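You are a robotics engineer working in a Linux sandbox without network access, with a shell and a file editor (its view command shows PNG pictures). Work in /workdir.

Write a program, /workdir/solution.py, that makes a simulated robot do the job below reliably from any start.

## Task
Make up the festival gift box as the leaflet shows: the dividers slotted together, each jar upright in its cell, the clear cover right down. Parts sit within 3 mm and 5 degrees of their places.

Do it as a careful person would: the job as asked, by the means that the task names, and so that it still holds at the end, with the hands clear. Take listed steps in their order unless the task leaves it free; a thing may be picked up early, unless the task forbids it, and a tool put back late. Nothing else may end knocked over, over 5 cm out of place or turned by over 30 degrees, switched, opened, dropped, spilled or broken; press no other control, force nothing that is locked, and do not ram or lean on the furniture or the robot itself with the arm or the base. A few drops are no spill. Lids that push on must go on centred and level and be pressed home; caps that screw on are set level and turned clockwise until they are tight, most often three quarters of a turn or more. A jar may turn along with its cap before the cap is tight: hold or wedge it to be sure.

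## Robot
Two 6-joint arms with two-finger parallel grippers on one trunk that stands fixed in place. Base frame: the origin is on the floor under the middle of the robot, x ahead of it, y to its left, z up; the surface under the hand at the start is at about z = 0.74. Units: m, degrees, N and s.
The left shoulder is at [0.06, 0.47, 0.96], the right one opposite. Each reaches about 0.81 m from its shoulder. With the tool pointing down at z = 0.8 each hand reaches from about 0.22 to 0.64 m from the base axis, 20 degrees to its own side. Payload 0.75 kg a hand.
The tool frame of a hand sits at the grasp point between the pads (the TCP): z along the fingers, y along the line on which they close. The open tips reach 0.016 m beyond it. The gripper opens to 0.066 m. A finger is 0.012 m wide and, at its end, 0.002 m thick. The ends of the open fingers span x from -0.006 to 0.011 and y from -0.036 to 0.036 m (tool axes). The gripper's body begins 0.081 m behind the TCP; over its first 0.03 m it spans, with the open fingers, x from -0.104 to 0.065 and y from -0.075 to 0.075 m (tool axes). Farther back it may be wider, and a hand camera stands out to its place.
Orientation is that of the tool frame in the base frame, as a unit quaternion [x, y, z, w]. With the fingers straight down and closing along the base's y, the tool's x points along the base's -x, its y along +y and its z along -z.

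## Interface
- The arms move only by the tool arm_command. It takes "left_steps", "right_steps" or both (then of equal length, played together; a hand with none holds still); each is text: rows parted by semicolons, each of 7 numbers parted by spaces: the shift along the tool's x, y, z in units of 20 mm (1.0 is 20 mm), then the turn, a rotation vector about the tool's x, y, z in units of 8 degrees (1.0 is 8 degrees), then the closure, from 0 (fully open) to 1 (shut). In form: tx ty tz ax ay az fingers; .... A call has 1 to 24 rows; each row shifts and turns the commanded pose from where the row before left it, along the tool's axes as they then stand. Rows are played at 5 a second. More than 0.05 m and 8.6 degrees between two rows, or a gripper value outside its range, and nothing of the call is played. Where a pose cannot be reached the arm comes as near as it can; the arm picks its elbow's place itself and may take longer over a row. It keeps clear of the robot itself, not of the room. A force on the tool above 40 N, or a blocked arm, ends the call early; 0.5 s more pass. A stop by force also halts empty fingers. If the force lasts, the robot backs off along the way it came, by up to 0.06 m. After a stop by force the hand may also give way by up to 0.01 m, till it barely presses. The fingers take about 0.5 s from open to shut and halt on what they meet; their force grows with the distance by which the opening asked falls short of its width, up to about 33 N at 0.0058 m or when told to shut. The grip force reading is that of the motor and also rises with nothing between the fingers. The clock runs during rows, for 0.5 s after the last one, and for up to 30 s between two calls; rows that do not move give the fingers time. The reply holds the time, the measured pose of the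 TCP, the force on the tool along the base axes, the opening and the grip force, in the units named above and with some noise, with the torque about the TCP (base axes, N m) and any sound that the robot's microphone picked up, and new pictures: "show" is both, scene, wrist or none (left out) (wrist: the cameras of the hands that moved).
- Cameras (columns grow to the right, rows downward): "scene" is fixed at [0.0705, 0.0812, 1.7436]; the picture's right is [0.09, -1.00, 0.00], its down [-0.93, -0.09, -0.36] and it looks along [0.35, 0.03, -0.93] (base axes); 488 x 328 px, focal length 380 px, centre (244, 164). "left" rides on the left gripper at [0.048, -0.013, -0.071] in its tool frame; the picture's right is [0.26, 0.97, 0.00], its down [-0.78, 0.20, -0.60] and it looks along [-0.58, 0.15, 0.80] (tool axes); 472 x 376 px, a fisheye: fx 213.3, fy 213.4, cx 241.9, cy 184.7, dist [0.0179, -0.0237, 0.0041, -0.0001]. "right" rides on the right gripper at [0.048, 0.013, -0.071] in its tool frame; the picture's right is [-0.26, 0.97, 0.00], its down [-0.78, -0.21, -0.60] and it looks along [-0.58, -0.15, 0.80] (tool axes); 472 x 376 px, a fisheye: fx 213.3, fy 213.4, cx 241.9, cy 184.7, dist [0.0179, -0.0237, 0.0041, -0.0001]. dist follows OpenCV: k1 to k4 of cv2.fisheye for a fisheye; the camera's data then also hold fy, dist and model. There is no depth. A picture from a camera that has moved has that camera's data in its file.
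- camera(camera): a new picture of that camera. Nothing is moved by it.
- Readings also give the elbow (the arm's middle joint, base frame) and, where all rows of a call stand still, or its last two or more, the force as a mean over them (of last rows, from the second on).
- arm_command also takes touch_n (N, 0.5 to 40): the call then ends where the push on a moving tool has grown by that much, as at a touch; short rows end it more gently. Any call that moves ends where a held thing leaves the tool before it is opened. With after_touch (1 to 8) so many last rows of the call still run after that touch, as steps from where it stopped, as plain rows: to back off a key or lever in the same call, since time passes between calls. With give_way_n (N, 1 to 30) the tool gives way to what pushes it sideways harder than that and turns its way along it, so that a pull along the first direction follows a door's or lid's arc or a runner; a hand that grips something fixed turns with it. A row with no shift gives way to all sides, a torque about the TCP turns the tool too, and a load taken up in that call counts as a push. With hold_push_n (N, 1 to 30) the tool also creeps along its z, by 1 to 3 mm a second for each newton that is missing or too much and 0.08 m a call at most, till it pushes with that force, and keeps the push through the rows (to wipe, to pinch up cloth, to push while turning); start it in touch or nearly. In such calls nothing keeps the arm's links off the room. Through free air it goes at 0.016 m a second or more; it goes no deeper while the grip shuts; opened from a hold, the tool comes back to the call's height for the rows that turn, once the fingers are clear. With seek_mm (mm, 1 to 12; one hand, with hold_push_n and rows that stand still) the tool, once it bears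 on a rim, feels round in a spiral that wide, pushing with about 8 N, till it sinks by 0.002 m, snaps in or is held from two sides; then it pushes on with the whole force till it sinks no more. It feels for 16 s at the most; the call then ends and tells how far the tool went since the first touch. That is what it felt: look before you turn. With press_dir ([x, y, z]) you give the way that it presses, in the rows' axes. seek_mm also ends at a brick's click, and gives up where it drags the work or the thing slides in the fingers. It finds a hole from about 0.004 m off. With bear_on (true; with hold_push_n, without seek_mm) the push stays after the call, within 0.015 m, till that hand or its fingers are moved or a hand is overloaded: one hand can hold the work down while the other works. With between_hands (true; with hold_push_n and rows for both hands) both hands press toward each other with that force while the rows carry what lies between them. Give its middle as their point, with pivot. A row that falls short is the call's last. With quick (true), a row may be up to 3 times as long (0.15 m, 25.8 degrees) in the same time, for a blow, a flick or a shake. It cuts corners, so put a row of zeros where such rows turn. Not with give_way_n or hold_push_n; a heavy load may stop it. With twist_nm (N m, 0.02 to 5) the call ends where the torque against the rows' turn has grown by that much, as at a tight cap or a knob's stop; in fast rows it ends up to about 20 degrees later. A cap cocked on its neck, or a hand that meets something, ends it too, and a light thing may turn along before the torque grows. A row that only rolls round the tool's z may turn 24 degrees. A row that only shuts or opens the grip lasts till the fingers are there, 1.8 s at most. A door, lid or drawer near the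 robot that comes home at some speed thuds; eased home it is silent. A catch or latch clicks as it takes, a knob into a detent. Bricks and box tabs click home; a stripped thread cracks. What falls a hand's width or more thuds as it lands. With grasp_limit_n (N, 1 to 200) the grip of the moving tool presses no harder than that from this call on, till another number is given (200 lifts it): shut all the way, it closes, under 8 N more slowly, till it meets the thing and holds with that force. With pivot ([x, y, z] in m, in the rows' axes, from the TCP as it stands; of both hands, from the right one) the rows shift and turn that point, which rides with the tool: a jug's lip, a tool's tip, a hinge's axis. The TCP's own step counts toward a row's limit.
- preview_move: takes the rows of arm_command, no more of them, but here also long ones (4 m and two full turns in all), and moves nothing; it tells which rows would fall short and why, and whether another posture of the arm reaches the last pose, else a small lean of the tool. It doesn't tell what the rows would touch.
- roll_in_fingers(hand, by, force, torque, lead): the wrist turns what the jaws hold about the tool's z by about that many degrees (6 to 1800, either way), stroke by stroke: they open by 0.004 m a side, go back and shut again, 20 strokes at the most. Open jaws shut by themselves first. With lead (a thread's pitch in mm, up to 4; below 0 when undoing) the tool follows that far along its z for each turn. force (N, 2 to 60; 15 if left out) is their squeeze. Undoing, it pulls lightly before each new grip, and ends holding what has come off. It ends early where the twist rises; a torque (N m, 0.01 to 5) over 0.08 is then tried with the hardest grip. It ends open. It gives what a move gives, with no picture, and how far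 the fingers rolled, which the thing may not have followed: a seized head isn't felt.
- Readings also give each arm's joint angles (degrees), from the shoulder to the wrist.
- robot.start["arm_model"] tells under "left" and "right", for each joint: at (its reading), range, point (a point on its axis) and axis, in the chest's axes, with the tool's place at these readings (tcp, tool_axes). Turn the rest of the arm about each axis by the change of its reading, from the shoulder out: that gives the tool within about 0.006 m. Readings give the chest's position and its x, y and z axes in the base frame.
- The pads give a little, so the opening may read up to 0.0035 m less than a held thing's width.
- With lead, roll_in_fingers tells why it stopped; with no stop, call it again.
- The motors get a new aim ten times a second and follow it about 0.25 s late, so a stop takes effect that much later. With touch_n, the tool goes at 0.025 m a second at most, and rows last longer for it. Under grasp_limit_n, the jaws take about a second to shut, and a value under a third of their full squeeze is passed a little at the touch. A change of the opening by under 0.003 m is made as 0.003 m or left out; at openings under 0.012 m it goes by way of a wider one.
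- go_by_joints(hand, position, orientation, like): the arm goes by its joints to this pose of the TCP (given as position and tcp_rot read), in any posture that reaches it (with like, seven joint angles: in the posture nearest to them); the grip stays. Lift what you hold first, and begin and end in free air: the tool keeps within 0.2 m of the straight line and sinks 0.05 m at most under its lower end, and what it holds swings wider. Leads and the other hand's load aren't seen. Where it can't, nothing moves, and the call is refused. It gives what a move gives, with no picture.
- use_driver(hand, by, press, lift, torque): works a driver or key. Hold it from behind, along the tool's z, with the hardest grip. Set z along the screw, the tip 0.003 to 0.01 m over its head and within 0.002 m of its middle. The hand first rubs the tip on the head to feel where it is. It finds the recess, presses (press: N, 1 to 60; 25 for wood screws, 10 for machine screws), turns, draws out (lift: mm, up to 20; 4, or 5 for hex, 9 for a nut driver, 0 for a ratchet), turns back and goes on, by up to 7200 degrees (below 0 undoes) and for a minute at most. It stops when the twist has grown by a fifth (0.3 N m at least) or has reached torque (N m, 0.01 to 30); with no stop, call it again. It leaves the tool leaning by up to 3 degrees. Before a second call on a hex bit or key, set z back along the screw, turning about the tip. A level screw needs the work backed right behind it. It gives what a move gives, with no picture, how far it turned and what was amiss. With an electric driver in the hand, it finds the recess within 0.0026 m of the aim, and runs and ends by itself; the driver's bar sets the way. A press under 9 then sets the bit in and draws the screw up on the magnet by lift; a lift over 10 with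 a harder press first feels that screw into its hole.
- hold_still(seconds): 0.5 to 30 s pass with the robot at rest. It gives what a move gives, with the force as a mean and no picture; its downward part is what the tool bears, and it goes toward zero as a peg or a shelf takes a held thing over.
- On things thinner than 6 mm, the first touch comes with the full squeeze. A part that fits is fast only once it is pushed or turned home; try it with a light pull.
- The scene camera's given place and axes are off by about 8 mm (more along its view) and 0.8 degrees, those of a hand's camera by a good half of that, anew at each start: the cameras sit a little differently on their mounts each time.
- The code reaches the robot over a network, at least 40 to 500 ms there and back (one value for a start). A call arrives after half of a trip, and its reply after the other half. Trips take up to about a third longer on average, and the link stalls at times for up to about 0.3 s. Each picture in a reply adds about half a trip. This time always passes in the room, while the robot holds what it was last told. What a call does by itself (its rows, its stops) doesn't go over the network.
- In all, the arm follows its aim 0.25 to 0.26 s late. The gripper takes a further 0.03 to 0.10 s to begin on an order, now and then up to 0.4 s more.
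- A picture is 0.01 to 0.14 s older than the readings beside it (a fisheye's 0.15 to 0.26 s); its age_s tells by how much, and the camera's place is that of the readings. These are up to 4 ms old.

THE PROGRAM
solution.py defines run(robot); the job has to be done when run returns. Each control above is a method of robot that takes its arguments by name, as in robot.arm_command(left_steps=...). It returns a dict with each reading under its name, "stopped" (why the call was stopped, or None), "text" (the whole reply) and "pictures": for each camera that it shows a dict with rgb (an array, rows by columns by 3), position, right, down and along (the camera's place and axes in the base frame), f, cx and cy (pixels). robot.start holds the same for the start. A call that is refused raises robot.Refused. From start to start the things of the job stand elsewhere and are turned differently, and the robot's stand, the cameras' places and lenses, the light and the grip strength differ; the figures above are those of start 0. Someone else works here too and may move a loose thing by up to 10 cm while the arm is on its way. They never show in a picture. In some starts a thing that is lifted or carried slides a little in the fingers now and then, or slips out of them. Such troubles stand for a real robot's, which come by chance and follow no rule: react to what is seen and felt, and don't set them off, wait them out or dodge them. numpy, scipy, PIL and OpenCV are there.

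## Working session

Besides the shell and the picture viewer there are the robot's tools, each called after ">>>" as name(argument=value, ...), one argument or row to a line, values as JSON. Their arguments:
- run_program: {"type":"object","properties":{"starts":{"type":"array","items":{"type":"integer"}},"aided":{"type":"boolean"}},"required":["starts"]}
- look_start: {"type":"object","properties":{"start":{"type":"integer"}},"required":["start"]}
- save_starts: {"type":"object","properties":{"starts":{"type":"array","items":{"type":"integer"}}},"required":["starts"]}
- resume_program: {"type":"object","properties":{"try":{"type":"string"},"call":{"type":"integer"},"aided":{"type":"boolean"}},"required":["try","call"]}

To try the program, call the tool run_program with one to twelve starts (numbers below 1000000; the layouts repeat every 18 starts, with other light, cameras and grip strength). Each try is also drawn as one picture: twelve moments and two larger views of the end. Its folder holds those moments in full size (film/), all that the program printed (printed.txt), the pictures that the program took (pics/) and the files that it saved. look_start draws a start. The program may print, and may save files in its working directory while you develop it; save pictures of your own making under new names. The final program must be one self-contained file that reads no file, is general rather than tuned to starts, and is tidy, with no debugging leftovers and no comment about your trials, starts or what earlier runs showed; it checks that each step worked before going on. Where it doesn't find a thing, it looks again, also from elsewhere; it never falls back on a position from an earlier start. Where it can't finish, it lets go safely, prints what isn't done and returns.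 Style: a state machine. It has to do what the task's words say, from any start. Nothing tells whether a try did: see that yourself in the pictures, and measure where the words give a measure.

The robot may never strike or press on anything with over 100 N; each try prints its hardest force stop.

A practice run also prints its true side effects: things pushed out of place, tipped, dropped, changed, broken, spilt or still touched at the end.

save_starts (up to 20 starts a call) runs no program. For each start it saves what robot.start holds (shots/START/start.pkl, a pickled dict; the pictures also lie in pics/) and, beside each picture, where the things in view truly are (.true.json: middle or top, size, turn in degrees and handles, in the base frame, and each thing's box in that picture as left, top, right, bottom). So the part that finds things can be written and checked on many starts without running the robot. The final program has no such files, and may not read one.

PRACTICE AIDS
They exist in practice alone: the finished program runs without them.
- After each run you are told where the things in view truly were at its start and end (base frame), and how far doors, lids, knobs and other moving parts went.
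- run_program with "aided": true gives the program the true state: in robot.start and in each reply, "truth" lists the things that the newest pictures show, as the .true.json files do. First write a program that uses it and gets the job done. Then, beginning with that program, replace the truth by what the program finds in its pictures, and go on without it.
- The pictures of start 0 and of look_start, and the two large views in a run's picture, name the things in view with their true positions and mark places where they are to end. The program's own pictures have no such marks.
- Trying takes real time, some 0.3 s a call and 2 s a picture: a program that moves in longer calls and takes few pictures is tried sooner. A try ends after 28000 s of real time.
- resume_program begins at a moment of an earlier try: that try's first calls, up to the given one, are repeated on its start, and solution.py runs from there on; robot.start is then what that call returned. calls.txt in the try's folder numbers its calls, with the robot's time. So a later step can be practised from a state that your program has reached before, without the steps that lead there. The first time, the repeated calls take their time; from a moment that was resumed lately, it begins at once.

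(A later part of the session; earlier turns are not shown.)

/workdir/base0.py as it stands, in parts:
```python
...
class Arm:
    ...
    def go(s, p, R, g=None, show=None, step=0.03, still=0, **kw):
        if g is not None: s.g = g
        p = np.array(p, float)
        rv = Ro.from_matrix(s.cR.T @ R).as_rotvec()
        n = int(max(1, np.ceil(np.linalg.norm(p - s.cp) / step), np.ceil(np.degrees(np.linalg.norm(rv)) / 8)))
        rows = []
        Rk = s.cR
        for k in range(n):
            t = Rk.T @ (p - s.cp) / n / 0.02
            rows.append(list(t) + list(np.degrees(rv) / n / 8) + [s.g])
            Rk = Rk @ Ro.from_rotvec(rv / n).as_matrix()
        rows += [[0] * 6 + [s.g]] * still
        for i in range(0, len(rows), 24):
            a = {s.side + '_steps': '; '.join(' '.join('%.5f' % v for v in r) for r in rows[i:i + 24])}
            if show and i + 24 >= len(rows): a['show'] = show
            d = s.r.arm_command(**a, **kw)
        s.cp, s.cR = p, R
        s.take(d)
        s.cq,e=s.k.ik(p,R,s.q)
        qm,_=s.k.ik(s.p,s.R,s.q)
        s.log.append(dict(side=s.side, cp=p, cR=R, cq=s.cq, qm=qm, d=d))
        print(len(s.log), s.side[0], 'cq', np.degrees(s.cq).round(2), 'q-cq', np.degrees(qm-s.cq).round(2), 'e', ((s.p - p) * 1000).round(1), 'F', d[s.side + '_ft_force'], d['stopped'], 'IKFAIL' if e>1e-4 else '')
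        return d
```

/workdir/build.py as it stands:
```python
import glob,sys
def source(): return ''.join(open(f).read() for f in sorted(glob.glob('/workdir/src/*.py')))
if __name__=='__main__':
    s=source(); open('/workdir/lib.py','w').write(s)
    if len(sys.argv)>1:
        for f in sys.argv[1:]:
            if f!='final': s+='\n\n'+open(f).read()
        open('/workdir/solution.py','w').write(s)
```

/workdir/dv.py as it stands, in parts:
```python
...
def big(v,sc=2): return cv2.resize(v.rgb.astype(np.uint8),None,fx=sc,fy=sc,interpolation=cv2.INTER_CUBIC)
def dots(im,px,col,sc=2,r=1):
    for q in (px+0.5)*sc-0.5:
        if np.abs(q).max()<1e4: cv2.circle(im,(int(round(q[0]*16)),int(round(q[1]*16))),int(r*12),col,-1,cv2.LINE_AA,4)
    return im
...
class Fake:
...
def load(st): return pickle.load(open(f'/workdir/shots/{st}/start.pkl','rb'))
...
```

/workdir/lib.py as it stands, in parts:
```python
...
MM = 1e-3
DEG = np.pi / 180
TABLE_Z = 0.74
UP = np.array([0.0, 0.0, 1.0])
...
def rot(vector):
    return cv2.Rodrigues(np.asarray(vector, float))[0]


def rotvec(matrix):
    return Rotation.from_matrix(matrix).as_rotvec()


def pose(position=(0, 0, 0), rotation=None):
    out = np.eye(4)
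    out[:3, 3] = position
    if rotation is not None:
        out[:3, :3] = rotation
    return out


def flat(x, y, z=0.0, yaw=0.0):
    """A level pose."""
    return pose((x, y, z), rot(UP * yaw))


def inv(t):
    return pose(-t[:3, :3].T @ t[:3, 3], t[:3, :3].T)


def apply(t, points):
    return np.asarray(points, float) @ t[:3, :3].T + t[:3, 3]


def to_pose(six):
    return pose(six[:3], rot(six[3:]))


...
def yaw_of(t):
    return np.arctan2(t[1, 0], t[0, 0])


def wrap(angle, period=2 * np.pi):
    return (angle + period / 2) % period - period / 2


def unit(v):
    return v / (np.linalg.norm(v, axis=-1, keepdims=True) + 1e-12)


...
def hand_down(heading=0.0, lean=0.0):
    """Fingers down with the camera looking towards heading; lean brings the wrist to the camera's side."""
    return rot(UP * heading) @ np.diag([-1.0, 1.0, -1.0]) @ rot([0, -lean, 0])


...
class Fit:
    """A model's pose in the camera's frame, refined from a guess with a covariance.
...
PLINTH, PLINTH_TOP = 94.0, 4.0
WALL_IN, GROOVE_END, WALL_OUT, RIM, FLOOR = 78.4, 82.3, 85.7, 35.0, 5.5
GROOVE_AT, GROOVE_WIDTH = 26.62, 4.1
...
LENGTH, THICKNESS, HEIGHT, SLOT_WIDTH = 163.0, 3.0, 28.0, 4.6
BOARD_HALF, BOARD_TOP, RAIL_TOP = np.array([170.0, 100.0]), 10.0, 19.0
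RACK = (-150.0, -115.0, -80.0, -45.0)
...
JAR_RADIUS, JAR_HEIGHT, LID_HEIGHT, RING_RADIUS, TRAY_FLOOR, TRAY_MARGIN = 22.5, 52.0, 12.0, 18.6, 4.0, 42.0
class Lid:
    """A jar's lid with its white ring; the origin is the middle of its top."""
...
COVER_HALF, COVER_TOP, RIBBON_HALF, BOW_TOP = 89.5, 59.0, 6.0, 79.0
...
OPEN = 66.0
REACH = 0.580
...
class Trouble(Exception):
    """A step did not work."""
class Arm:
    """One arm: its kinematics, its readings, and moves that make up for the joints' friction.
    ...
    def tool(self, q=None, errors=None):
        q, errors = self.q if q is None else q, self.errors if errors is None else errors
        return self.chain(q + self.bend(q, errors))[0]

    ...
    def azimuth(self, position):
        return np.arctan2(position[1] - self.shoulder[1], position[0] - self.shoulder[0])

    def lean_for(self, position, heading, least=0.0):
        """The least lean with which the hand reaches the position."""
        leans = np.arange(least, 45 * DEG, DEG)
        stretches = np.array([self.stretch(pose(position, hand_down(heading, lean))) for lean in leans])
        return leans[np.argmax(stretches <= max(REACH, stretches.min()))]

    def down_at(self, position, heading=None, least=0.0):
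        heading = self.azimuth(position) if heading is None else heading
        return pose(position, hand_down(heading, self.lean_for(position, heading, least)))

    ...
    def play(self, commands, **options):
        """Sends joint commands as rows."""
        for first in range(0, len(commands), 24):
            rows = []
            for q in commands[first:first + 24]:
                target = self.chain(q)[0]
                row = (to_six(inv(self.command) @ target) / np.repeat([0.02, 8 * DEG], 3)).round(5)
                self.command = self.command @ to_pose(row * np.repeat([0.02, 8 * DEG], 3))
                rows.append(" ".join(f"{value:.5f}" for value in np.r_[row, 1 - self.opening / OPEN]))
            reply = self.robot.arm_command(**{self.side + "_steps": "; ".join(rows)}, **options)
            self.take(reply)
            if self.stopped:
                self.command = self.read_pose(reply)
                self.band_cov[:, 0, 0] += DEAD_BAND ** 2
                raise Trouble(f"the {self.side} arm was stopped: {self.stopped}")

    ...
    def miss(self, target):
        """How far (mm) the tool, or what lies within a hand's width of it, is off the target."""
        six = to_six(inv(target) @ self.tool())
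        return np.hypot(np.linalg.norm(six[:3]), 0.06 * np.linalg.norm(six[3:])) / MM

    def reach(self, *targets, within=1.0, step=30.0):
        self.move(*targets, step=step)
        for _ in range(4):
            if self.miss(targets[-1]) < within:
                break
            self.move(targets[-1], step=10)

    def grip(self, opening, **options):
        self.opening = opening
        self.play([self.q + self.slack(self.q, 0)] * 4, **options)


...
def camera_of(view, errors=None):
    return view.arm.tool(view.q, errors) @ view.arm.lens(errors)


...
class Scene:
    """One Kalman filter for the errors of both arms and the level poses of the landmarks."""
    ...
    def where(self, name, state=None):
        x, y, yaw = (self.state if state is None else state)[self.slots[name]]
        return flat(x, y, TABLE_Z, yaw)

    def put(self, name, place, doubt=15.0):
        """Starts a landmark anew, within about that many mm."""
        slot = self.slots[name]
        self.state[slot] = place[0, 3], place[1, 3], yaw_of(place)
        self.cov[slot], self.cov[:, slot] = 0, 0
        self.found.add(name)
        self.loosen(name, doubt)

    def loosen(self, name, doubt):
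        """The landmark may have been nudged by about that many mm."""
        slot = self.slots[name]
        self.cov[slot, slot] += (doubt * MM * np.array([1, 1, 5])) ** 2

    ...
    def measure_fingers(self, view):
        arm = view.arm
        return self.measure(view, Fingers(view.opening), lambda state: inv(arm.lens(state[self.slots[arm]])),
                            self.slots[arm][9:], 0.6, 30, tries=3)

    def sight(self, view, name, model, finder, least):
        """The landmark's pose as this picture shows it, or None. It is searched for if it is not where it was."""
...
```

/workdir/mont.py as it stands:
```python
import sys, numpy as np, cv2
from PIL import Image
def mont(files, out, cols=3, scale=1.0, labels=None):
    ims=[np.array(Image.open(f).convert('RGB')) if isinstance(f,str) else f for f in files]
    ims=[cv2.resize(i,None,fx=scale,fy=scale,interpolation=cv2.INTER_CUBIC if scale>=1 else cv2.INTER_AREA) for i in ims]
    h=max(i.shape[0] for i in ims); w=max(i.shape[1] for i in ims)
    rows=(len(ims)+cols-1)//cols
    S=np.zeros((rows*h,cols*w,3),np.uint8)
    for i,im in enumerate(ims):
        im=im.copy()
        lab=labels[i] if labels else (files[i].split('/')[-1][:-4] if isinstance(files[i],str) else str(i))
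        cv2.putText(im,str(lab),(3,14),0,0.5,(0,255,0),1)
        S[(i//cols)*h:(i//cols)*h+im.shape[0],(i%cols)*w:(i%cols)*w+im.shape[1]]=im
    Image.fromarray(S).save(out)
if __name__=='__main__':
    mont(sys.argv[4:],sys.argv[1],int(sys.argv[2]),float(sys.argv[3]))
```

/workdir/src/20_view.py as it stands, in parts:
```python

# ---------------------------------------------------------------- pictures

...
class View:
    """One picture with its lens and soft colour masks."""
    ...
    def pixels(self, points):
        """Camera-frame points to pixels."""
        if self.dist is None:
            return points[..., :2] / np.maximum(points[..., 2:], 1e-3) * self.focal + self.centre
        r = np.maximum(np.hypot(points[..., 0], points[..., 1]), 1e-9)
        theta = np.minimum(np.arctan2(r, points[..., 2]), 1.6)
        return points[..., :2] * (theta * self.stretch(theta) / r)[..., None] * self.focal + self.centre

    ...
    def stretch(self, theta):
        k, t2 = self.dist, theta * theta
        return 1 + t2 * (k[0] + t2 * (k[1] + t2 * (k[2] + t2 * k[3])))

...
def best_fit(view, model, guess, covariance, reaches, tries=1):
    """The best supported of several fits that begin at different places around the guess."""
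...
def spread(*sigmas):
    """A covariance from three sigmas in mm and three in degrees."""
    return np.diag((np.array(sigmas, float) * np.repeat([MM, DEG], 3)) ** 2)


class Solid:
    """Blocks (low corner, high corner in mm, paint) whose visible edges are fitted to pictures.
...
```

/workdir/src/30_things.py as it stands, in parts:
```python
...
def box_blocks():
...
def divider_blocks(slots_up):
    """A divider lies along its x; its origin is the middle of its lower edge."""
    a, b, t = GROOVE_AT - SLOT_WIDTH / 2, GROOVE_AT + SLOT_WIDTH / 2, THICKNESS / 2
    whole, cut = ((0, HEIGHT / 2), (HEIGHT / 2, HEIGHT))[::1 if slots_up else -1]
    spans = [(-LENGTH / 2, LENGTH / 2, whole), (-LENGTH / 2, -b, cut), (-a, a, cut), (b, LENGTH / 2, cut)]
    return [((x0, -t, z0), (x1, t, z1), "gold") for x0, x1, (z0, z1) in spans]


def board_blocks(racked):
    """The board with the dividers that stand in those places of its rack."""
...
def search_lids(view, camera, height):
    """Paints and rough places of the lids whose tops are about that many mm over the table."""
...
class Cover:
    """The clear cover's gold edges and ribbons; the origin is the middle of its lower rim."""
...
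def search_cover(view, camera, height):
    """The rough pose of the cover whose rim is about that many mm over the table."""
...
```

View /workdir/v/a.png

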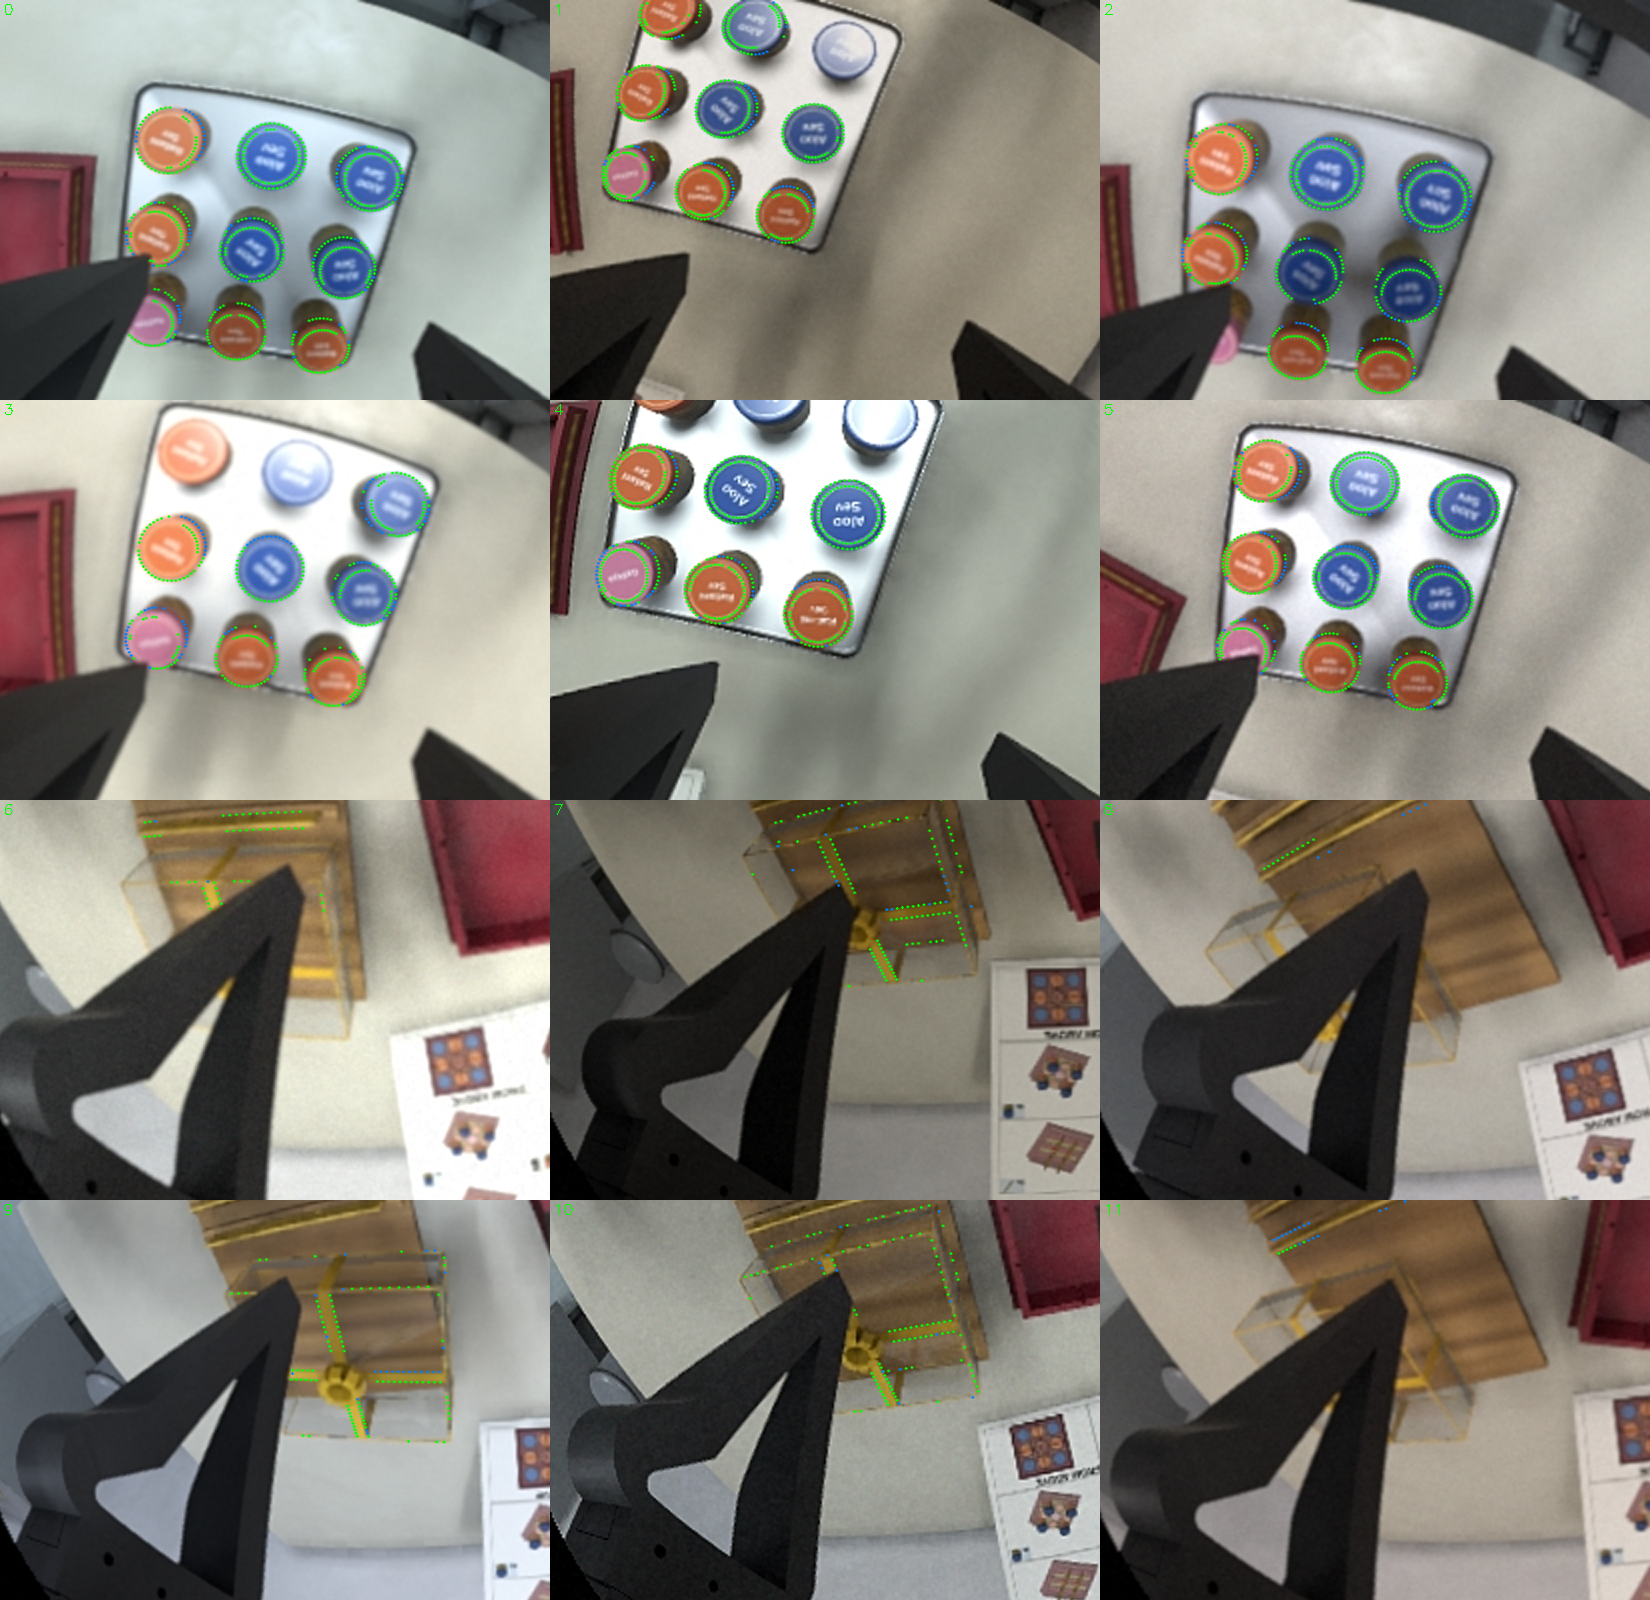

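```bash
cd /workdir; cat > src/60_job.py <<'E'


# ---------------------------------------------------------------- the job

TRAVEL_Z = TABLE_Z + 135 * MM
PITCH = 2 * GROOVE_AT
PAD = np.array([3.0, 0.0, 0.0]) * MM


def raised(target, height):
    return pose(UP * height * MM) @ target


def rectangle(place, half):
    """Points round a level rectangle."""
    t = np.linspace(-1, 1, 25)
    edges = np.vstack([np.c_[t, t * 0 + s] for s in (-1, 1)] + [np.c_[t * 0 + s, t] for s in (-1, 1)])
    return apply(place, np.c_[edges * half * MM, np.zeros(len(edges))])


def gap(place, points):
    """How far (mm) the points stay from the plinth of a box in that place."""
    return np.abs(apply(inv(place), points)[:, :2]).max(1).min() / MM - PLINTH


def between(a, b, share):
    return flat(*(a[:3, 3] + share * (b[:3, 3] - a[:3, 3])), yaw_of(a) + share * wrap(yaw_of(b) - yaw_of(a)))


def grasp(point, heading, lean, depth):
    """The tool's pose with the fingertips that many mm under a point, and the pads astride it."""
    rotation = hand_down(heading, lean)
    tips = rotation @ (PAD + [0, 0, 16 * MM])
    return pose(point - tips + rotation[:, 2] * depth * MM / np.cos(lean), rotation)


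def seat_of(number):
    """Where a divider belongs in the box: 0 and 1 with their slots up, 2 and 3 across them."""
    return flat(0, 0, 0, number // 2 * 90 * DEG) @ pose(np.array([0, GROOVE_AT * (1 - number % 2 * 2), FLOOR]) * MM)


def by_corners(near, far):
    """A divider's pose in its seat's frame from its lower corners: near (along, aside, up), far (aside, up); mm."""
    rotation = rot(UP * (far[0] - near[1]) / LENGTH) @ rot([0, (near[2] - far[1]) / LENGTH, 0])
    return pose((np.array(near) - [LENGTH / 2, 0, 0]) * MM, rotation) @ pose((LENGTH / 2 * MM, 0, 0))


def corners_of(t):
    """How far (mm) a divider's two lower corners are from where they are in its seat."""
    ends = np.array([(-LENGTH / 2, 0, 0), (LENGTH / 2, 0, 0)])
    return apply(t, ends * MM) / MM - ends


class Job:
    def __init__(self, robot):
        self.robot = robot
        self.left, self.right = Arm(robot, "left"), Arm(robot, "right")
        self.scene = Scene([self.left, self.right], ["box", "board"])
        self.racked, self.seated = [0, 1, 2, 3], []
        self.jars, self.cover = [], None
        self.box = self.held = None
        self.models = {}

    # ---- moving about

    def travel(self, arm, target, within=None):
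        """Up, across and down to the target."""
        here = arm.tool()
        stops = [raised(t, (TRAVEL_Z - t[2, 3]) / MM) if t[2, 3] < TRAVEL_Z - 15 * MM else None for t in (here, target)]
        if np.linalg.norm(here[:2, 3] - target[:2, 3]) < 15 * MM:
            stops = []
        stops = [self.within_reach(arm, t) for t in stops if t is not None] + [target]
        arm.reach(*stops, within=within) if within else arm.move(*stops)

    @staticmethod
    def within_reach(arm, target):
        """The pose, drawn towards the shoulder if the arm is too short for it."""
        inward = unit((arm.shoulder - target[:3, 3]) * [1, 1, 0])
        return pose(inward * max(0, arm.stretch(target) - REACH - 8 * MM)) @ target

    def make_room(self, arm):
        """Parks the other hand."""
        self.park(self.left if arm is self.right else self.right)

    def park(self, arm):
        target = arm.down_at(np.array([0.27, 0.75 * arm.shoulder[1], 0.98]))
        if arm.miss(target) > 40:
            self.travel(arm, target)

    def look(self, arm, point, distance, heading=None, least=0.0, ahead=10.0):
        """A picture with the point that many mm away and degrees ahead of the fingers' direction."""
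        heading = arm.azimuth(point) if heading is None else heading
        for lean in np.arange(least, 50 * DEG, 2 * DEG):
            rotation = hand_down(heading, lean)
            ray = rotation @ [-np.sin(ahead * DEG), 0, np.cos(ahead * DEG)]
            target = pose(point - ray * distance * MM - rotation @ arm.mount[:3, 3], rotation)
            target[2, 3] = max(target[2, 3], TRAVEL_Z - 20 * MM)
            if arm.stretch(target) < REACH:
                break
        self.travel(arm, target)
        return arm.view()

    # ---- seeing

    def model(self, blocks):
        key = repr(blocks)
        if key not in self.models:
            self.models[key] = Solid(blocks)
        return self.models[key]

    def see_box(self, view):
        blocks = box_blocks()
        for number in self.seated:
            ends = apply(seat_of(number), np.array([(-LENGTH, -THICKNESS, 0), (LENGTH, THICKNESS, 2 * HEIGHT)]) * MM / 2)
            blocks.append((*(ends / MM).round(2), ""))
        place = self.scene.sight(view, "box", self.model(blocks), search_box, 0.45)
        self.box = self.box if place is None else place
        return place

    def see_board(self, view):
        return self.scene.sight(view, "board", self.model(board_blocks(self.racked)), search_board, 0.4)

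    def see_cover(self, view):
        camera = camera_of(view)
        guess = search_cover(view, camera, BOARD_TOP)
        if guess is not None:
            fit = best_fit(view, Cover(), inv(camera) @ guess, spread(8, 8, 6, 3, 3, 4), (12, 8, 5, 4, 3, 2), 4)
            note("cover", view, fit)
            if fit.share > 0.28:
                self.cover = camera @ fit.pose
                return self.cover
        return None

    def see_jars(self, view):
        camera = camera_of(view)
        for paint, point in search_lids(view, camera, TRAY_FLOOR + JAR_HEIGHT):
            fit = Fit(view, Lid(paint), inv(camera) @ pose(point), spread(5, 5, 2, 1, 1, 0.1), (8, 5, 4, 3, 2))
            note("lid", view, fit)
            point = (camera @ fit.pose)[:3, 3]
            if fit.share > 0.3:
                self.jars = [jar for jar in self.jars if np.linalg.norm(jar[1] - point) > 35 * MM] + [(paint, point)]

    # ---- states

    def survey(self):
        left, right, scene = self.left, self.right, self.scene
        for arm in (right, left):
            view = arm.view(self.robot.start)
            scene.measure_fingers(view)
            self.see_box(view)
            self.see_board(view) if arm is right else self.see_jars(view)
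        self.make_room(right)
        board = scene.where("board")
        view = self.look(right, apply(board, [0.08, 0, 0.05]), 250, yaw_of(board) + 20 * DEG)
        self.see_board(view), self.see_cover(view)
        for turn in (-30, 25):
            point = scene.where("box")[:3, 3]
            view = self.look(right, point, 260, right.azimuth(point) + turn * DEG)
            self.see_box(view), self.see_board(view)
        self.make_room(left)
        view = self.look(left, np.mean([point for _, point in self.jars], 0), 260, least=10 * DEG)
        self.see_box(view), self.see_jars(view)
        for turn in (40, -40):
            point = scene.where("box")[:3, 3]
            view = self.look(left, point, 220, left.azimuth(point) + turn * DEG)
            self.see_box(view), self.see_jars(view)
        return self.pull_box

    def strain(self, place):
        """The largest lean that the hands need for a box in that place."""
        leans = []
        for number in range(4):
            seat = place @ seat_of(number)
            leans.append((self.right, apply(seat, [-PITCH * MM, 0, 0]), yaw_of(seat), 0))
        leans.append((self.right, place[:3, 3], None, 15))
        leans += [(self.left, apply(place, np.array([PITCH, -PITCH, 0]) * MM), None, 10)]
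        worst = 0
        for arm, point, heading, extra in leans:
            excess = np.linalg.norm((point - arm.shoulder)[:2]) + extra * MM - REACH + 10 * MM
            worst = max(worst, excess / 0.2 / (1 if heading is None else max(np.cos(heading - arm.azimuth(point)), 0.1)))
        return worst

    def work_place(self, box):
        """A free place on the table in which both hands reach the box well."""
        (x, y), size, angle = cv2.minAreaRect(np.float32([point[:2] / MM for _, point in self.jars]))
        tray = rectangle(flat(x * MM, y * MM, 0, angle * DEG), np.array(size) / 2 + TRAY_MARGIN)
        fixed = np.vstack([tray, rectangle(self.scene.where("board"), BOARD_HALF)])
        things = fixed if self.cover is None else np.vstack([fixed, rectangle(self.cover, COVER_HALF)])
        front = fixed[:, 0].min()
        places = []
        for yaw in np.arange(-6, 31, 6) * DEG:
            for x in front + PLINTH * MM * (abs(np.cos(yaw)) + abs(np.sin(yaw))) + np.array([0, 15, 30, 60]) * MM:
                places += [flat(x, y, TABLE_Z, yaw) for y in np.arange(-0.1, 0.25, 0.006)]
        places = [place for place in places if gap(place, things) > 12]
        places.sort(key=lambda t: self.strain(t) + 0.3 * np.linalg.norm(t[:2, 3] - box[:2, 3]) - gap(t, things) * MM)
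        for place in places:
            if all(gap(between(box, place, share), things) > min(5, gap(box, things)) for share in (0.25, 0.5, 0.75)):
                return place
        raise Trouble("there is no room for the box within reach")

    def pull_box(self):
        arm, scene = self.left, self.scene
        self.make_room(arm)
        goal = self.work_place(scene.where("box"))
        note("goal", xyy(goal), self.strain(goal) / DEG, self.strain(scene.where("box")) / DEG)
        if self.strain(scene.where("box")) < self.strain(goal) + 5 * DEG:
            return self.fetch_divider

        def pinch(place, lean):
            return grasp(apply(place, np.array([-(WALL_IN + WALL_OUT) / 2, 0, RIM]) * MM), yaw_of(place) - 90 * DEG,
                         lean, 15)

        box = scene.where("box")
        lean = max(arm.lean_for(pinch(t, 0)[:3, 3], yaw_of(t) - 90 * DEG) for t in (box, goal)) + 2 * DEG
        arm.opening = 30
        for height in (70, 25, 0):
            target = raised(pinch(box, lean), height)
            self.travel(arm, target, within=4) if height else arm.reach(target, within=3, step=12)
            seen = self.see_box(arm.view())
            if seen is None or np.linalg.norm(seen[:3, 3] - box[:3, 3]) > 8 * MM:
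                self.travel(arm, raised(arm.tool(), 80))
                return self.pull_box
            box = scene.where("box")
        arm.grip(0, grasp_limit_n=25)
        note("pinch", arm.width)
        hold = inv(box) @ arm.tool()
        arm.move(raised(goal @ hold, 1), step=10, free=False)
        arm.grip(30)
        scene.put("box", arm.tool() @ inv(hold), 10)
        arm.move(raised(arm.tool(), 40), step=15)
        arm.opening = OPEN
        self.see_box(self.look(arm, scene.where("box")[:3, 3], 220))
        return self.pull_box

    def fetch_divider(self):
        arm, scene = self.right, self.scene
        if len(self.seated) == 4:
            return None
        self.make_room(arm)
        number = len(self.seated)
        rack = self.racked[0]
        seat = scene.where("box") @ seat_of(number)
        lean = arm.lean_for(apply(seat, np.array([-PITCH, 0, HEIGHT + 45]) * MM), yaw_of(seat), 5 * DEG) + DEG
        arm.opening = 20

        def standing(board):
            return board @ flat(RACK[rack] * MM, 0, BOARD_TOP * MM, 90 * DEG)

        def pinch(board):
            divider = standing(board)
            return grasp(apply(divider, np.array([-PITCH, 0, HEIGHT]) * MM), yaw_of(divider), lean, 13)

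        board = scene.where("board")
        for height in (80, 25):
            self.travel(arm, raised(pinch(board), height), within=3)
            board = self.see_board(arm.view())
        arm.reach(pinch(board), within=1.2, step=10)
        board = self.see_board(arm.view())
        arm.grip(0, grasp_limit_n=200)
        self.held = inv(arm.tool()) @ standing(board)
        self.held[1, 3] = 0
        note("grip", arm.width, lean / DEG)
        self.racked.remove(rack)
        scene.loosen("board", 3)
        arm.move(raised(arm.tool(), 20), step=10, free=False)
        return self.seat_divider

    def see_held(self, view, model, covariance):
        lens = view.arm.lens()
        fit = best_fit(view, model, inv(lens) @ self.held, covariance, (12, 8, 5, 3, 2, 2), 3)
        note("held", view, fit)
        self.held = lens @ fit.pose
        return fit

    def seat_divider(self):
        arm, scene, number = self.right, self.scene, len(self.seated)
        model = self.model(divider_blocks(number < 2))
        depth = RIM - FLOOR

        def target(near, far):
            return self.box @ seat_of(number) @ by_corners(near, far) @ inv(self.held)

        def now():
            return corners_of(inv(self.box @ seat_of(number)) @ arm.tool() @ self.held)

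        def look():
            view = arm.view()
            before = now()
            self.see_box(view)
            self.see_held(view, model, spread(3, 0.5, 2.5, 0.8, 2, 0.5))
            note("corners", before.ravel(), now().ravel())
            return now()

        self.box = scene.where("box")
        self.travel(arm, target((0, 0, depth + 35), (0, depth + 35)))
        look()
        arm.reach(target((0.7, 0, depth + 8), (0, depth + 14)), within=1.5, step=12)
        look()
        for aside in (0, 0.7, -0.7, 1.4, -1.4, 0):
            arm.reach(target((0.7, aside, depth + 2), (aside, depth + 11)), within=0.7, step=6)
            arm.move(target((0.7, aside, depth - 4), (aside, depth + 5)), step=3, free=False)
            scene.loosen("box", 1)
            if look()[0, 2] < depth - 1.8:
                break
        else:
            raise Trouble("near end")
        for aside in (0, 0.7, -0.7, 1.4, -1.4, 0):
            arm.reach(target((-0.5, 0, depth - 5), (aside, depth + 2)), within=0.7, step=6)
            arm.move(target((-0.3, 0, depth - 6), (aside, depth - 4)), step=3, free=False)
            scene.loosen("box", 1)
            if look()[1, 2] < depth - 1.8:
                break
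        else:
            raise Trouble("far end")
        for height in (17, 10, 4, -1):
            arm.move(target((0, 0, height), (0, height)), step=4, free=False)
            scene.loosen("box", 1)
            look()
        arm.grip(14)
        self.seated.append(number)
        arm.move(raised(arm.tool(), 35), step=12)
        scene.loosen("box", 2)
        self.see_box(arm.view())
        return self.fetch_divider


def run(robot):
    job = Job(robot)
    state = job.survey
    while state:
        note("state", state.__name__)
        state = state()
E
cat > dbg.py <<'E'


import pickle, time, traceback
np.set_printoptions(suppress=True, precision=2, linewidth=200)
LOG = open('log.txt', 'w'); REC = []; CALLS = [0, 0.0]; LAST = {}
def xyy(t): return np.r_[t[:3,3]/MM,yaw_of(t)/DEG].round(1)
def note(kind, *a):
    if len(a) == 2 and isinstance(a[0], View):
        v, f = a
        REC.append(dict(kind=kind, call=v.call, side=v.arm.side, meta=v.meta, white=v.white, q=v.q, errors=v.arm.errors.copy(), camera=camera_of(v), lens=v.arm.lens(),
                        opening=v.opening, pose=f.pose, guess=f.pose @ inv(to_pose(f.six)), share=f.share, info=f.info, points=f.matches.points, errs=f.errors, model=f.model, truth=v.truth))
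        a = ('%s %s sh %.2f sup %.0f sur %.1f' % (v.arm.side[0], f.model, f.share, f.support, f.surprise), f.six / np.repeat([MM, DEG], 3), xyy(camera_of(v) @ f.pose))
        if kind == 'lid': return
    print(CALLS[0], '%.0f' % CALLS[1], kind, *[round(x, 2) if isinstance(x, float) else x for x in a], file=LOG, flush=True)
class Spy:
    def __init__(s, robot): s.r = robot; s.start = robot.start; s.Refused = robot.Refused; LAST['d'] = robot.start
    def __getattr__(s, name):
        def call(**kw):
            d = getattr(s.r, name)(**kw); CALLS[0] += 1; CALLS[1] = d.get('t', 0); LAST['d'] = d
            if d.get('stopped'): note('STOP', d['stopped'], d['text'][:300].replace('\n', ' | '))
            elif name == 'arm_command' and not d['text'].startswith('t:'): note('TEXT', d['text'].split('\nt:')[0][:300])
            return d
        return call
_view, _move, _run, _fit = Arm.view, Arm.move, run, Fit.__init__
def fit_init(s, view, model, *a, **k):
    _fit(s, view, model, *a, **k); s.model = type(model).__name__ + (':' + model.paints[0] if isinstance(model, Solid) else ':' + getattr(model, 'paint', ''))
def view(s, reply=None):
    v = _view(s, reply); d = reply or LAST['d']; v.call = 0 if reply else CALLS[0]; v.truth = d.get('truth')
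    v.meta = {k: x for k, x in d['pictures'][s.side].items() if k != 'rgb'}
    return v
def move(s, *t, **k):
    a = s.tool(); _move(s, *t, **k); b = s.tool()
    note('move', s.side[0], '' if k.get('free', True) else 'C', '%.0f' % (np.linalg.norm(t[-1][:3,3]-a[:3,3])/MM), xyy(b)[:3], 'err', (b[:3,3]-t[-1][:3,3])/MM, rotvec(b[:3,:3]@t[-1][:3,:3].T)/DEG, 'F', LAST['d'][s.side+'_ft_force'])
Arm.view, Arm.move, Fit.__init__ = view, move, fit_init
def run(robot):
    t0 = time.time()
    try:
        _run(Spy(robot))
    except Exception:
        note('CRASH', traceback.format_exc()); print(traceback.format_exc()[-600:])
    print('real %.0f cpu %.0f' % (time.time() - t0, time.process_time()))
    pickle.dump(REC, open('rec.pkl', 'wb'))
E
cat >> dv.py <<'E'
def rec(run): return pickle.load(open(f'/workdir/runs/{run}/rec.pkl','rb'))
def view_of(run,r):
    p=dict(r['meta']); p['rgb']=np.array(Image.open(f"/workdir/runs/{run}/pics/{r['call']:03d}_{r['side']}.png").convert('RGB')); return View(p,r['white'])
def show_rec(run,rs,sc=2):
    v=view_of(run,rs[0]); im=big(v,sc)
    for r in rs:
        px=v.pixels(apply(r['pose'],r['points'])); g=np.abs(r['errs'])<0.8
        dots(im,px[g],(0,255,0) if r['kind']!='held' else (0,255,255),sc); dots(im,px[~g],(0,64,255),sc)
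    return im
E
cat > ov.py <<'E'
from dv import *
import sys
# ov.py run cols scale crop calls...
run=sys.argv[1]; R=rec(run); sc=float(sys.argv[3]); ims=[]
x0,y0,x1,y1=[int(int(x)*sc) for x in sys.argv[4].split(',')] if sys.argv[4]!='-' else (0,0,9999,9999)
for c in sys.argv[5:]: ims.append(show_rec(run,[r for r in R if r['call']==int(c)],sc)[y0:y1,x0:x1])
mont(ims,'v/a.png',int(sys.argv[2]),1,sys.argv[5:])
E
python3 build.py dbg.py; cat > t3.py <<'E'
from dv import *
lib.xyy=xyy
for st in range(18):
    d=load(st); J=Job(Fake(d)); t0=time.time()
    for a in (J.right,J.left):
        v=a.view(d); J.scene.measure_fingers(v); J.see_box(v); J.see_board(v) if a is J.right else J.see_jars(v)
    b=J.scene.where('box'); g=J.work_place(b); print(st,xyy(b),xyy(g),round(J.strain(b)/DEG),round(J.strain(g)/DEG),round(time.time()-t0,1))
E
python3 t3.py
```

```text
0 [452.4  47.2 740.   -1. ] [341.3  38.  740.    0. ] 40 8 1.9
1 [469.   46.7 740.    0.1] [338.4  38.  740.    0. ] 41 8 1.8
2 [481.6 146.4 740.    0.7] [371.8 122.  740.   18. ] 96 38 1.9
3 [458.3  83.1 740.   -1.1] [351.9  38.  740.    6. ] 61 10 1.9
4 [471.1  35.7 740.   10.7] [351.6  38.  740.    0. ] 35 11 1.9
5 [539.6  36.9 740.  -21.3] [391.1  32.  740.    0. ] 131 18 1.9
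6 [496.9  37.1 740.  -15.9] [358.4  32.  740.    0. ] 88 13 2.0
7 [463.6  75.8 740.    5. ] [335.3  38.  740.    0. ] 46 8 1.9
8 [484.9  39.7 740.   25.3] [349.7  38.  740.    0. ] 83 10 1.8
9 [532.5  53.6 740.    4.8] [401.1  38.  740.    6. ] 56 18 1.9
10 [461.   42.9 740.    8.7] [334.4  38.  740.    0. ] 31 7 1.8
11 [532.5  40.7 740.   -3. ] [386.9  44.  740.    6. ] 57 16 1.8
12 [487.5  98.7 740.    9.2] [343.  56. 740.   6.] 57 13 1.9
13 [457.3  41.9 740.   -0.5] [352.7  38.  740.    0. ] 37 11 1.8
14 [493.    9.7 740.   -0.8] [336.9  38.  740.    0. ] 42 8 1.9
15 [515.2  47.  740.    3.1] [391.1  32.  740.    0. ] 46 18 1.9
16 [492.2  89.5 740.  -20.3] [345.2  38.  740.    0. ] 194 9 2.1
17 [513.5  83.7 740.   -3. ] [418.8  56.  740.    6. ] 76 28 2.0
```

>>> run_program(
  starts=[0,4],
  aided=true,
)

```text
start 0: the program ran to its end; ended at 9 s after 3 calls; force stops 0; side effects: none; picture: runs/010_start0/film.png
truly, at the start (base frame, m): gift box middle [0.461, 0.048, 0.757], turned -90.0 degrees; card divider middle [0.281, -0.218, 0.764], turned -90.0 degrees; card divider middle [0.316, -0.218, 0.764], turned -90.0 degrees; card divider middle [0.351, -0.218, 0.764], turned -90.0 degrees; card divider middle [0.386, -0.218, 0.764], turned -90.0 degrees; aloo sev jar middle [0.392, 0.283, 0.77], turned -109.0 degrees; ratlami sev jar middle [0.453, 0.357, 0.77], turned -72.0 degrees; aloo sev jar middle [0.317, 0.344, 0.77], turned -85.0 degrees; ratlami sev jar middle [0.331, 0.209, 0.77], turned -98.0 degrees; gathiya jar middle [0.466, 0.222, 0.77], turned -61.0 degrees; ratlami sev jar middle [0.459, 0.29, 0.77], turned -74.0 degrees; aloo sev jar middle [0.324, 0.277, 0.77], turned -87.0 degrees; ratlami sev jar middle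 [0.398, 0.215, 0.77], turned -100.0 degrees; aloo sev jar middle [0.385, 0.351, 0.77], turned -63.0 degrees; clear cover middle [0.514, -0.223, 0.789], turned -173.0 degrees; divider board middle [0.431, -0.218, 0.749], turned -90.0 degrees
truly, at the end (base frame, m): gift box middle [0.461, 0.048, 0.757], turned -90.0 degrees; card divider middle [0.281, -0.218, 0.764], turned -90.0 degrees; card divider middle [0.316, -0.218, 0.764], turned -90.0 degrees; card divider middle [0.351, -0.218, 0.764], turned -90.0 degrees; card divider middle [0.386, -0.218, 0.764], turned -90.0 degrees; aloo sev jar middle [0.392, 0.283, 0.77], turned -109.0 degrees; ratlami sev jar middle [0.453, 0.357, 0.77], turned -72.0 degrees; aloo sev jar middle [0.317, 0.344, 0.77], turned -85.0 degrees; ratlami sev jar middle [0.331, 0.209, 0.77], turned -98.0 degrees; gathiya jar middle [0.466, 0.222, 0.77], turned -61.0 degrees; ratlami sev jar middle [0.459, 0.29, 0.77], turned -74.0 degrees; aloo sev jar middle [0.324, 0.277, 0.77], turned -87.0 degrees; ratlami sev jar middle [0.398, 0.215, 0.77], turned -100.0 degrees; aloo sev jar middle [0.385, 0.351, 0.77], turned -63.0 degrees; clear cover middle [0.514, -0.223, 0.789], turned -173.0 degrees; divider board middle [0.431, -0.218, 0.749], turned -90.0 degrees
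iew(s, reply); d = reply or LAST['d']; v.call = 0 if reply else CALLS[0]; v.truth = d.get('truth')
  File "solution.py", line 714, in view
    self.take(reply)
    ~~~~~~~~~^^^^^^^
  File "solution.py", line 707, in take
    self.q = self.solve(self.read_pose(reply), np.radians(reply[self.side + "_joint angles"])[JOINTS])
                        ~~~~~~~~~~~~~~^^^^^^^
  File "solution.py", line 704, in read_pose
    return pose(reply[self.side + "_position"], Rotation.from_quat(reply[self.side + "_tcp_rot"]).as_matrix())
                ~~~~~^^^^^^^^^^^^^^^^^^^^^^^^^
KeyError: 'right_position'

real 10 cpu 2

start 4: the program ran to its end; ended at 9 s after 3 calls; force stops 0; side effects: none; picture: runs/010_start4/film.png
truly, at the start (base frame, m): gift box middle [0.474, 0.037, 0.757], turned -169.0 degrees; card divider middle [0.281, -0.219, 0.764], turned -91.0 degrees; card divider middle [0.316, -0.22, 0.764], turned -91.0 degrees; card divider middle [0.351, -0.221, 0.764], turned -91.0 degrees; card divider middle [0.386, -0.222, 0.764], turned -91.0 degrees; aloo sev jar middle [0.382, 0.282, 0.77], turned -117.0 degrees; ratlami sev jar middle [0.452, 0.347, 0.77], turned -80.0 degrees; aloo sev jar middle [0.316, 0.352, 0.77], turned -93.0 degrees; ratlami sev jar middle [0.311, 0.217, 0.77], turned -106.0 degrees; gathiya jar middle [0.447, 0.211, 0.77], turned -69.0 degrees; ratlami sev jar middle [0.45, 0.279, 0.77], turned -82.0 degrees; aloo sev jar middle [0.314, 0.284, 0.77], turned -95.0 degrees; ratlami sev jar middle [0.379, 0.214, 0.77], turned -108.0 degrees; aloo sev jar middle [0.384, 0.35, 0.77], turned -71.0 degrees; clear cover middle [0.504, -0.225, 0.789], turned -91.0 degrees; jar tray middle [0.382, 0.282, 0.746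], turned -92.0 degrees
truly, at the end (base frame, m): gift box middle [0.474, 0.037, 0.757], turned -169.0 degrees; card divider middle [0.281, -0.219, 0.764], turned -91.0 degrees; card divider middle [0.316, -0.22, 0.764], turned -91.0 degrees; card divider middle [0.351, -0.221, 0.764], turned -91.0 degrees; card divider middle [0.386, -0.222, 0.764], turned -91.0 degrees; aloo sev jar middle [0.382, 0.282, 0.77], turned -117.0 degrees; ratlami sev jar middle [0.452, 0.347, 0.77], turned -80.0 degrees; aloo sev jar middle [0.316, 0.352, 0.77], turned -93.0 degrees; ratlami sev jar middle [0.311, 0.217, 0.77], turned -106.0 degrees; gathiya jar middle [0.447, 0.211, 0.77], turned -69.0 degrees; ratlami sev jar middle [0.45, 0.279, 0.77], turned -82.0 degrees; aloo sev jar middle [0.314, 0.284, 0.77], turned -95.0 degrees; ratlami sev jar middle [0.379, 0.214, 0.77], turned -108.0 degrees; aloo sev jar middle [0.384, 0.35, 0.77], turned -71.0 degrees; clear cover middle [0.504, -0.225, 0.789], turned -91.0 degrees; divider board middle [0.431, -0.223, 0.749], turned -91.0 degrees
iew(s, reply); d = reply or LAST['d']; v.call = 0 if reply else CALLS[0]; v.truth = d.get('truth')
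  File "solution.py", line 714, in view
    self.take(reply)
    ~~~~~~~~~^^^^^^^
  File "solution.py", line 707, in take
    self.q = self.solve(self.read_pose(reply), np.radians(reply[self.side + "_joint angles"])[JOINTS])
                        ~~~~~~~~~~~~~~^^^^^^^
  File "solution.py", line 704, in read_pose
    return pose(reply[self.side + "_position"], Rotation.from_quat(reply[self.side + "_tcp_rot"]).as_matrix())
                ~~~~~^^^^^^^^^^^^^^^^^^^^^^^^^
KeyError: 'right_position'

real 10 cpu 2
```

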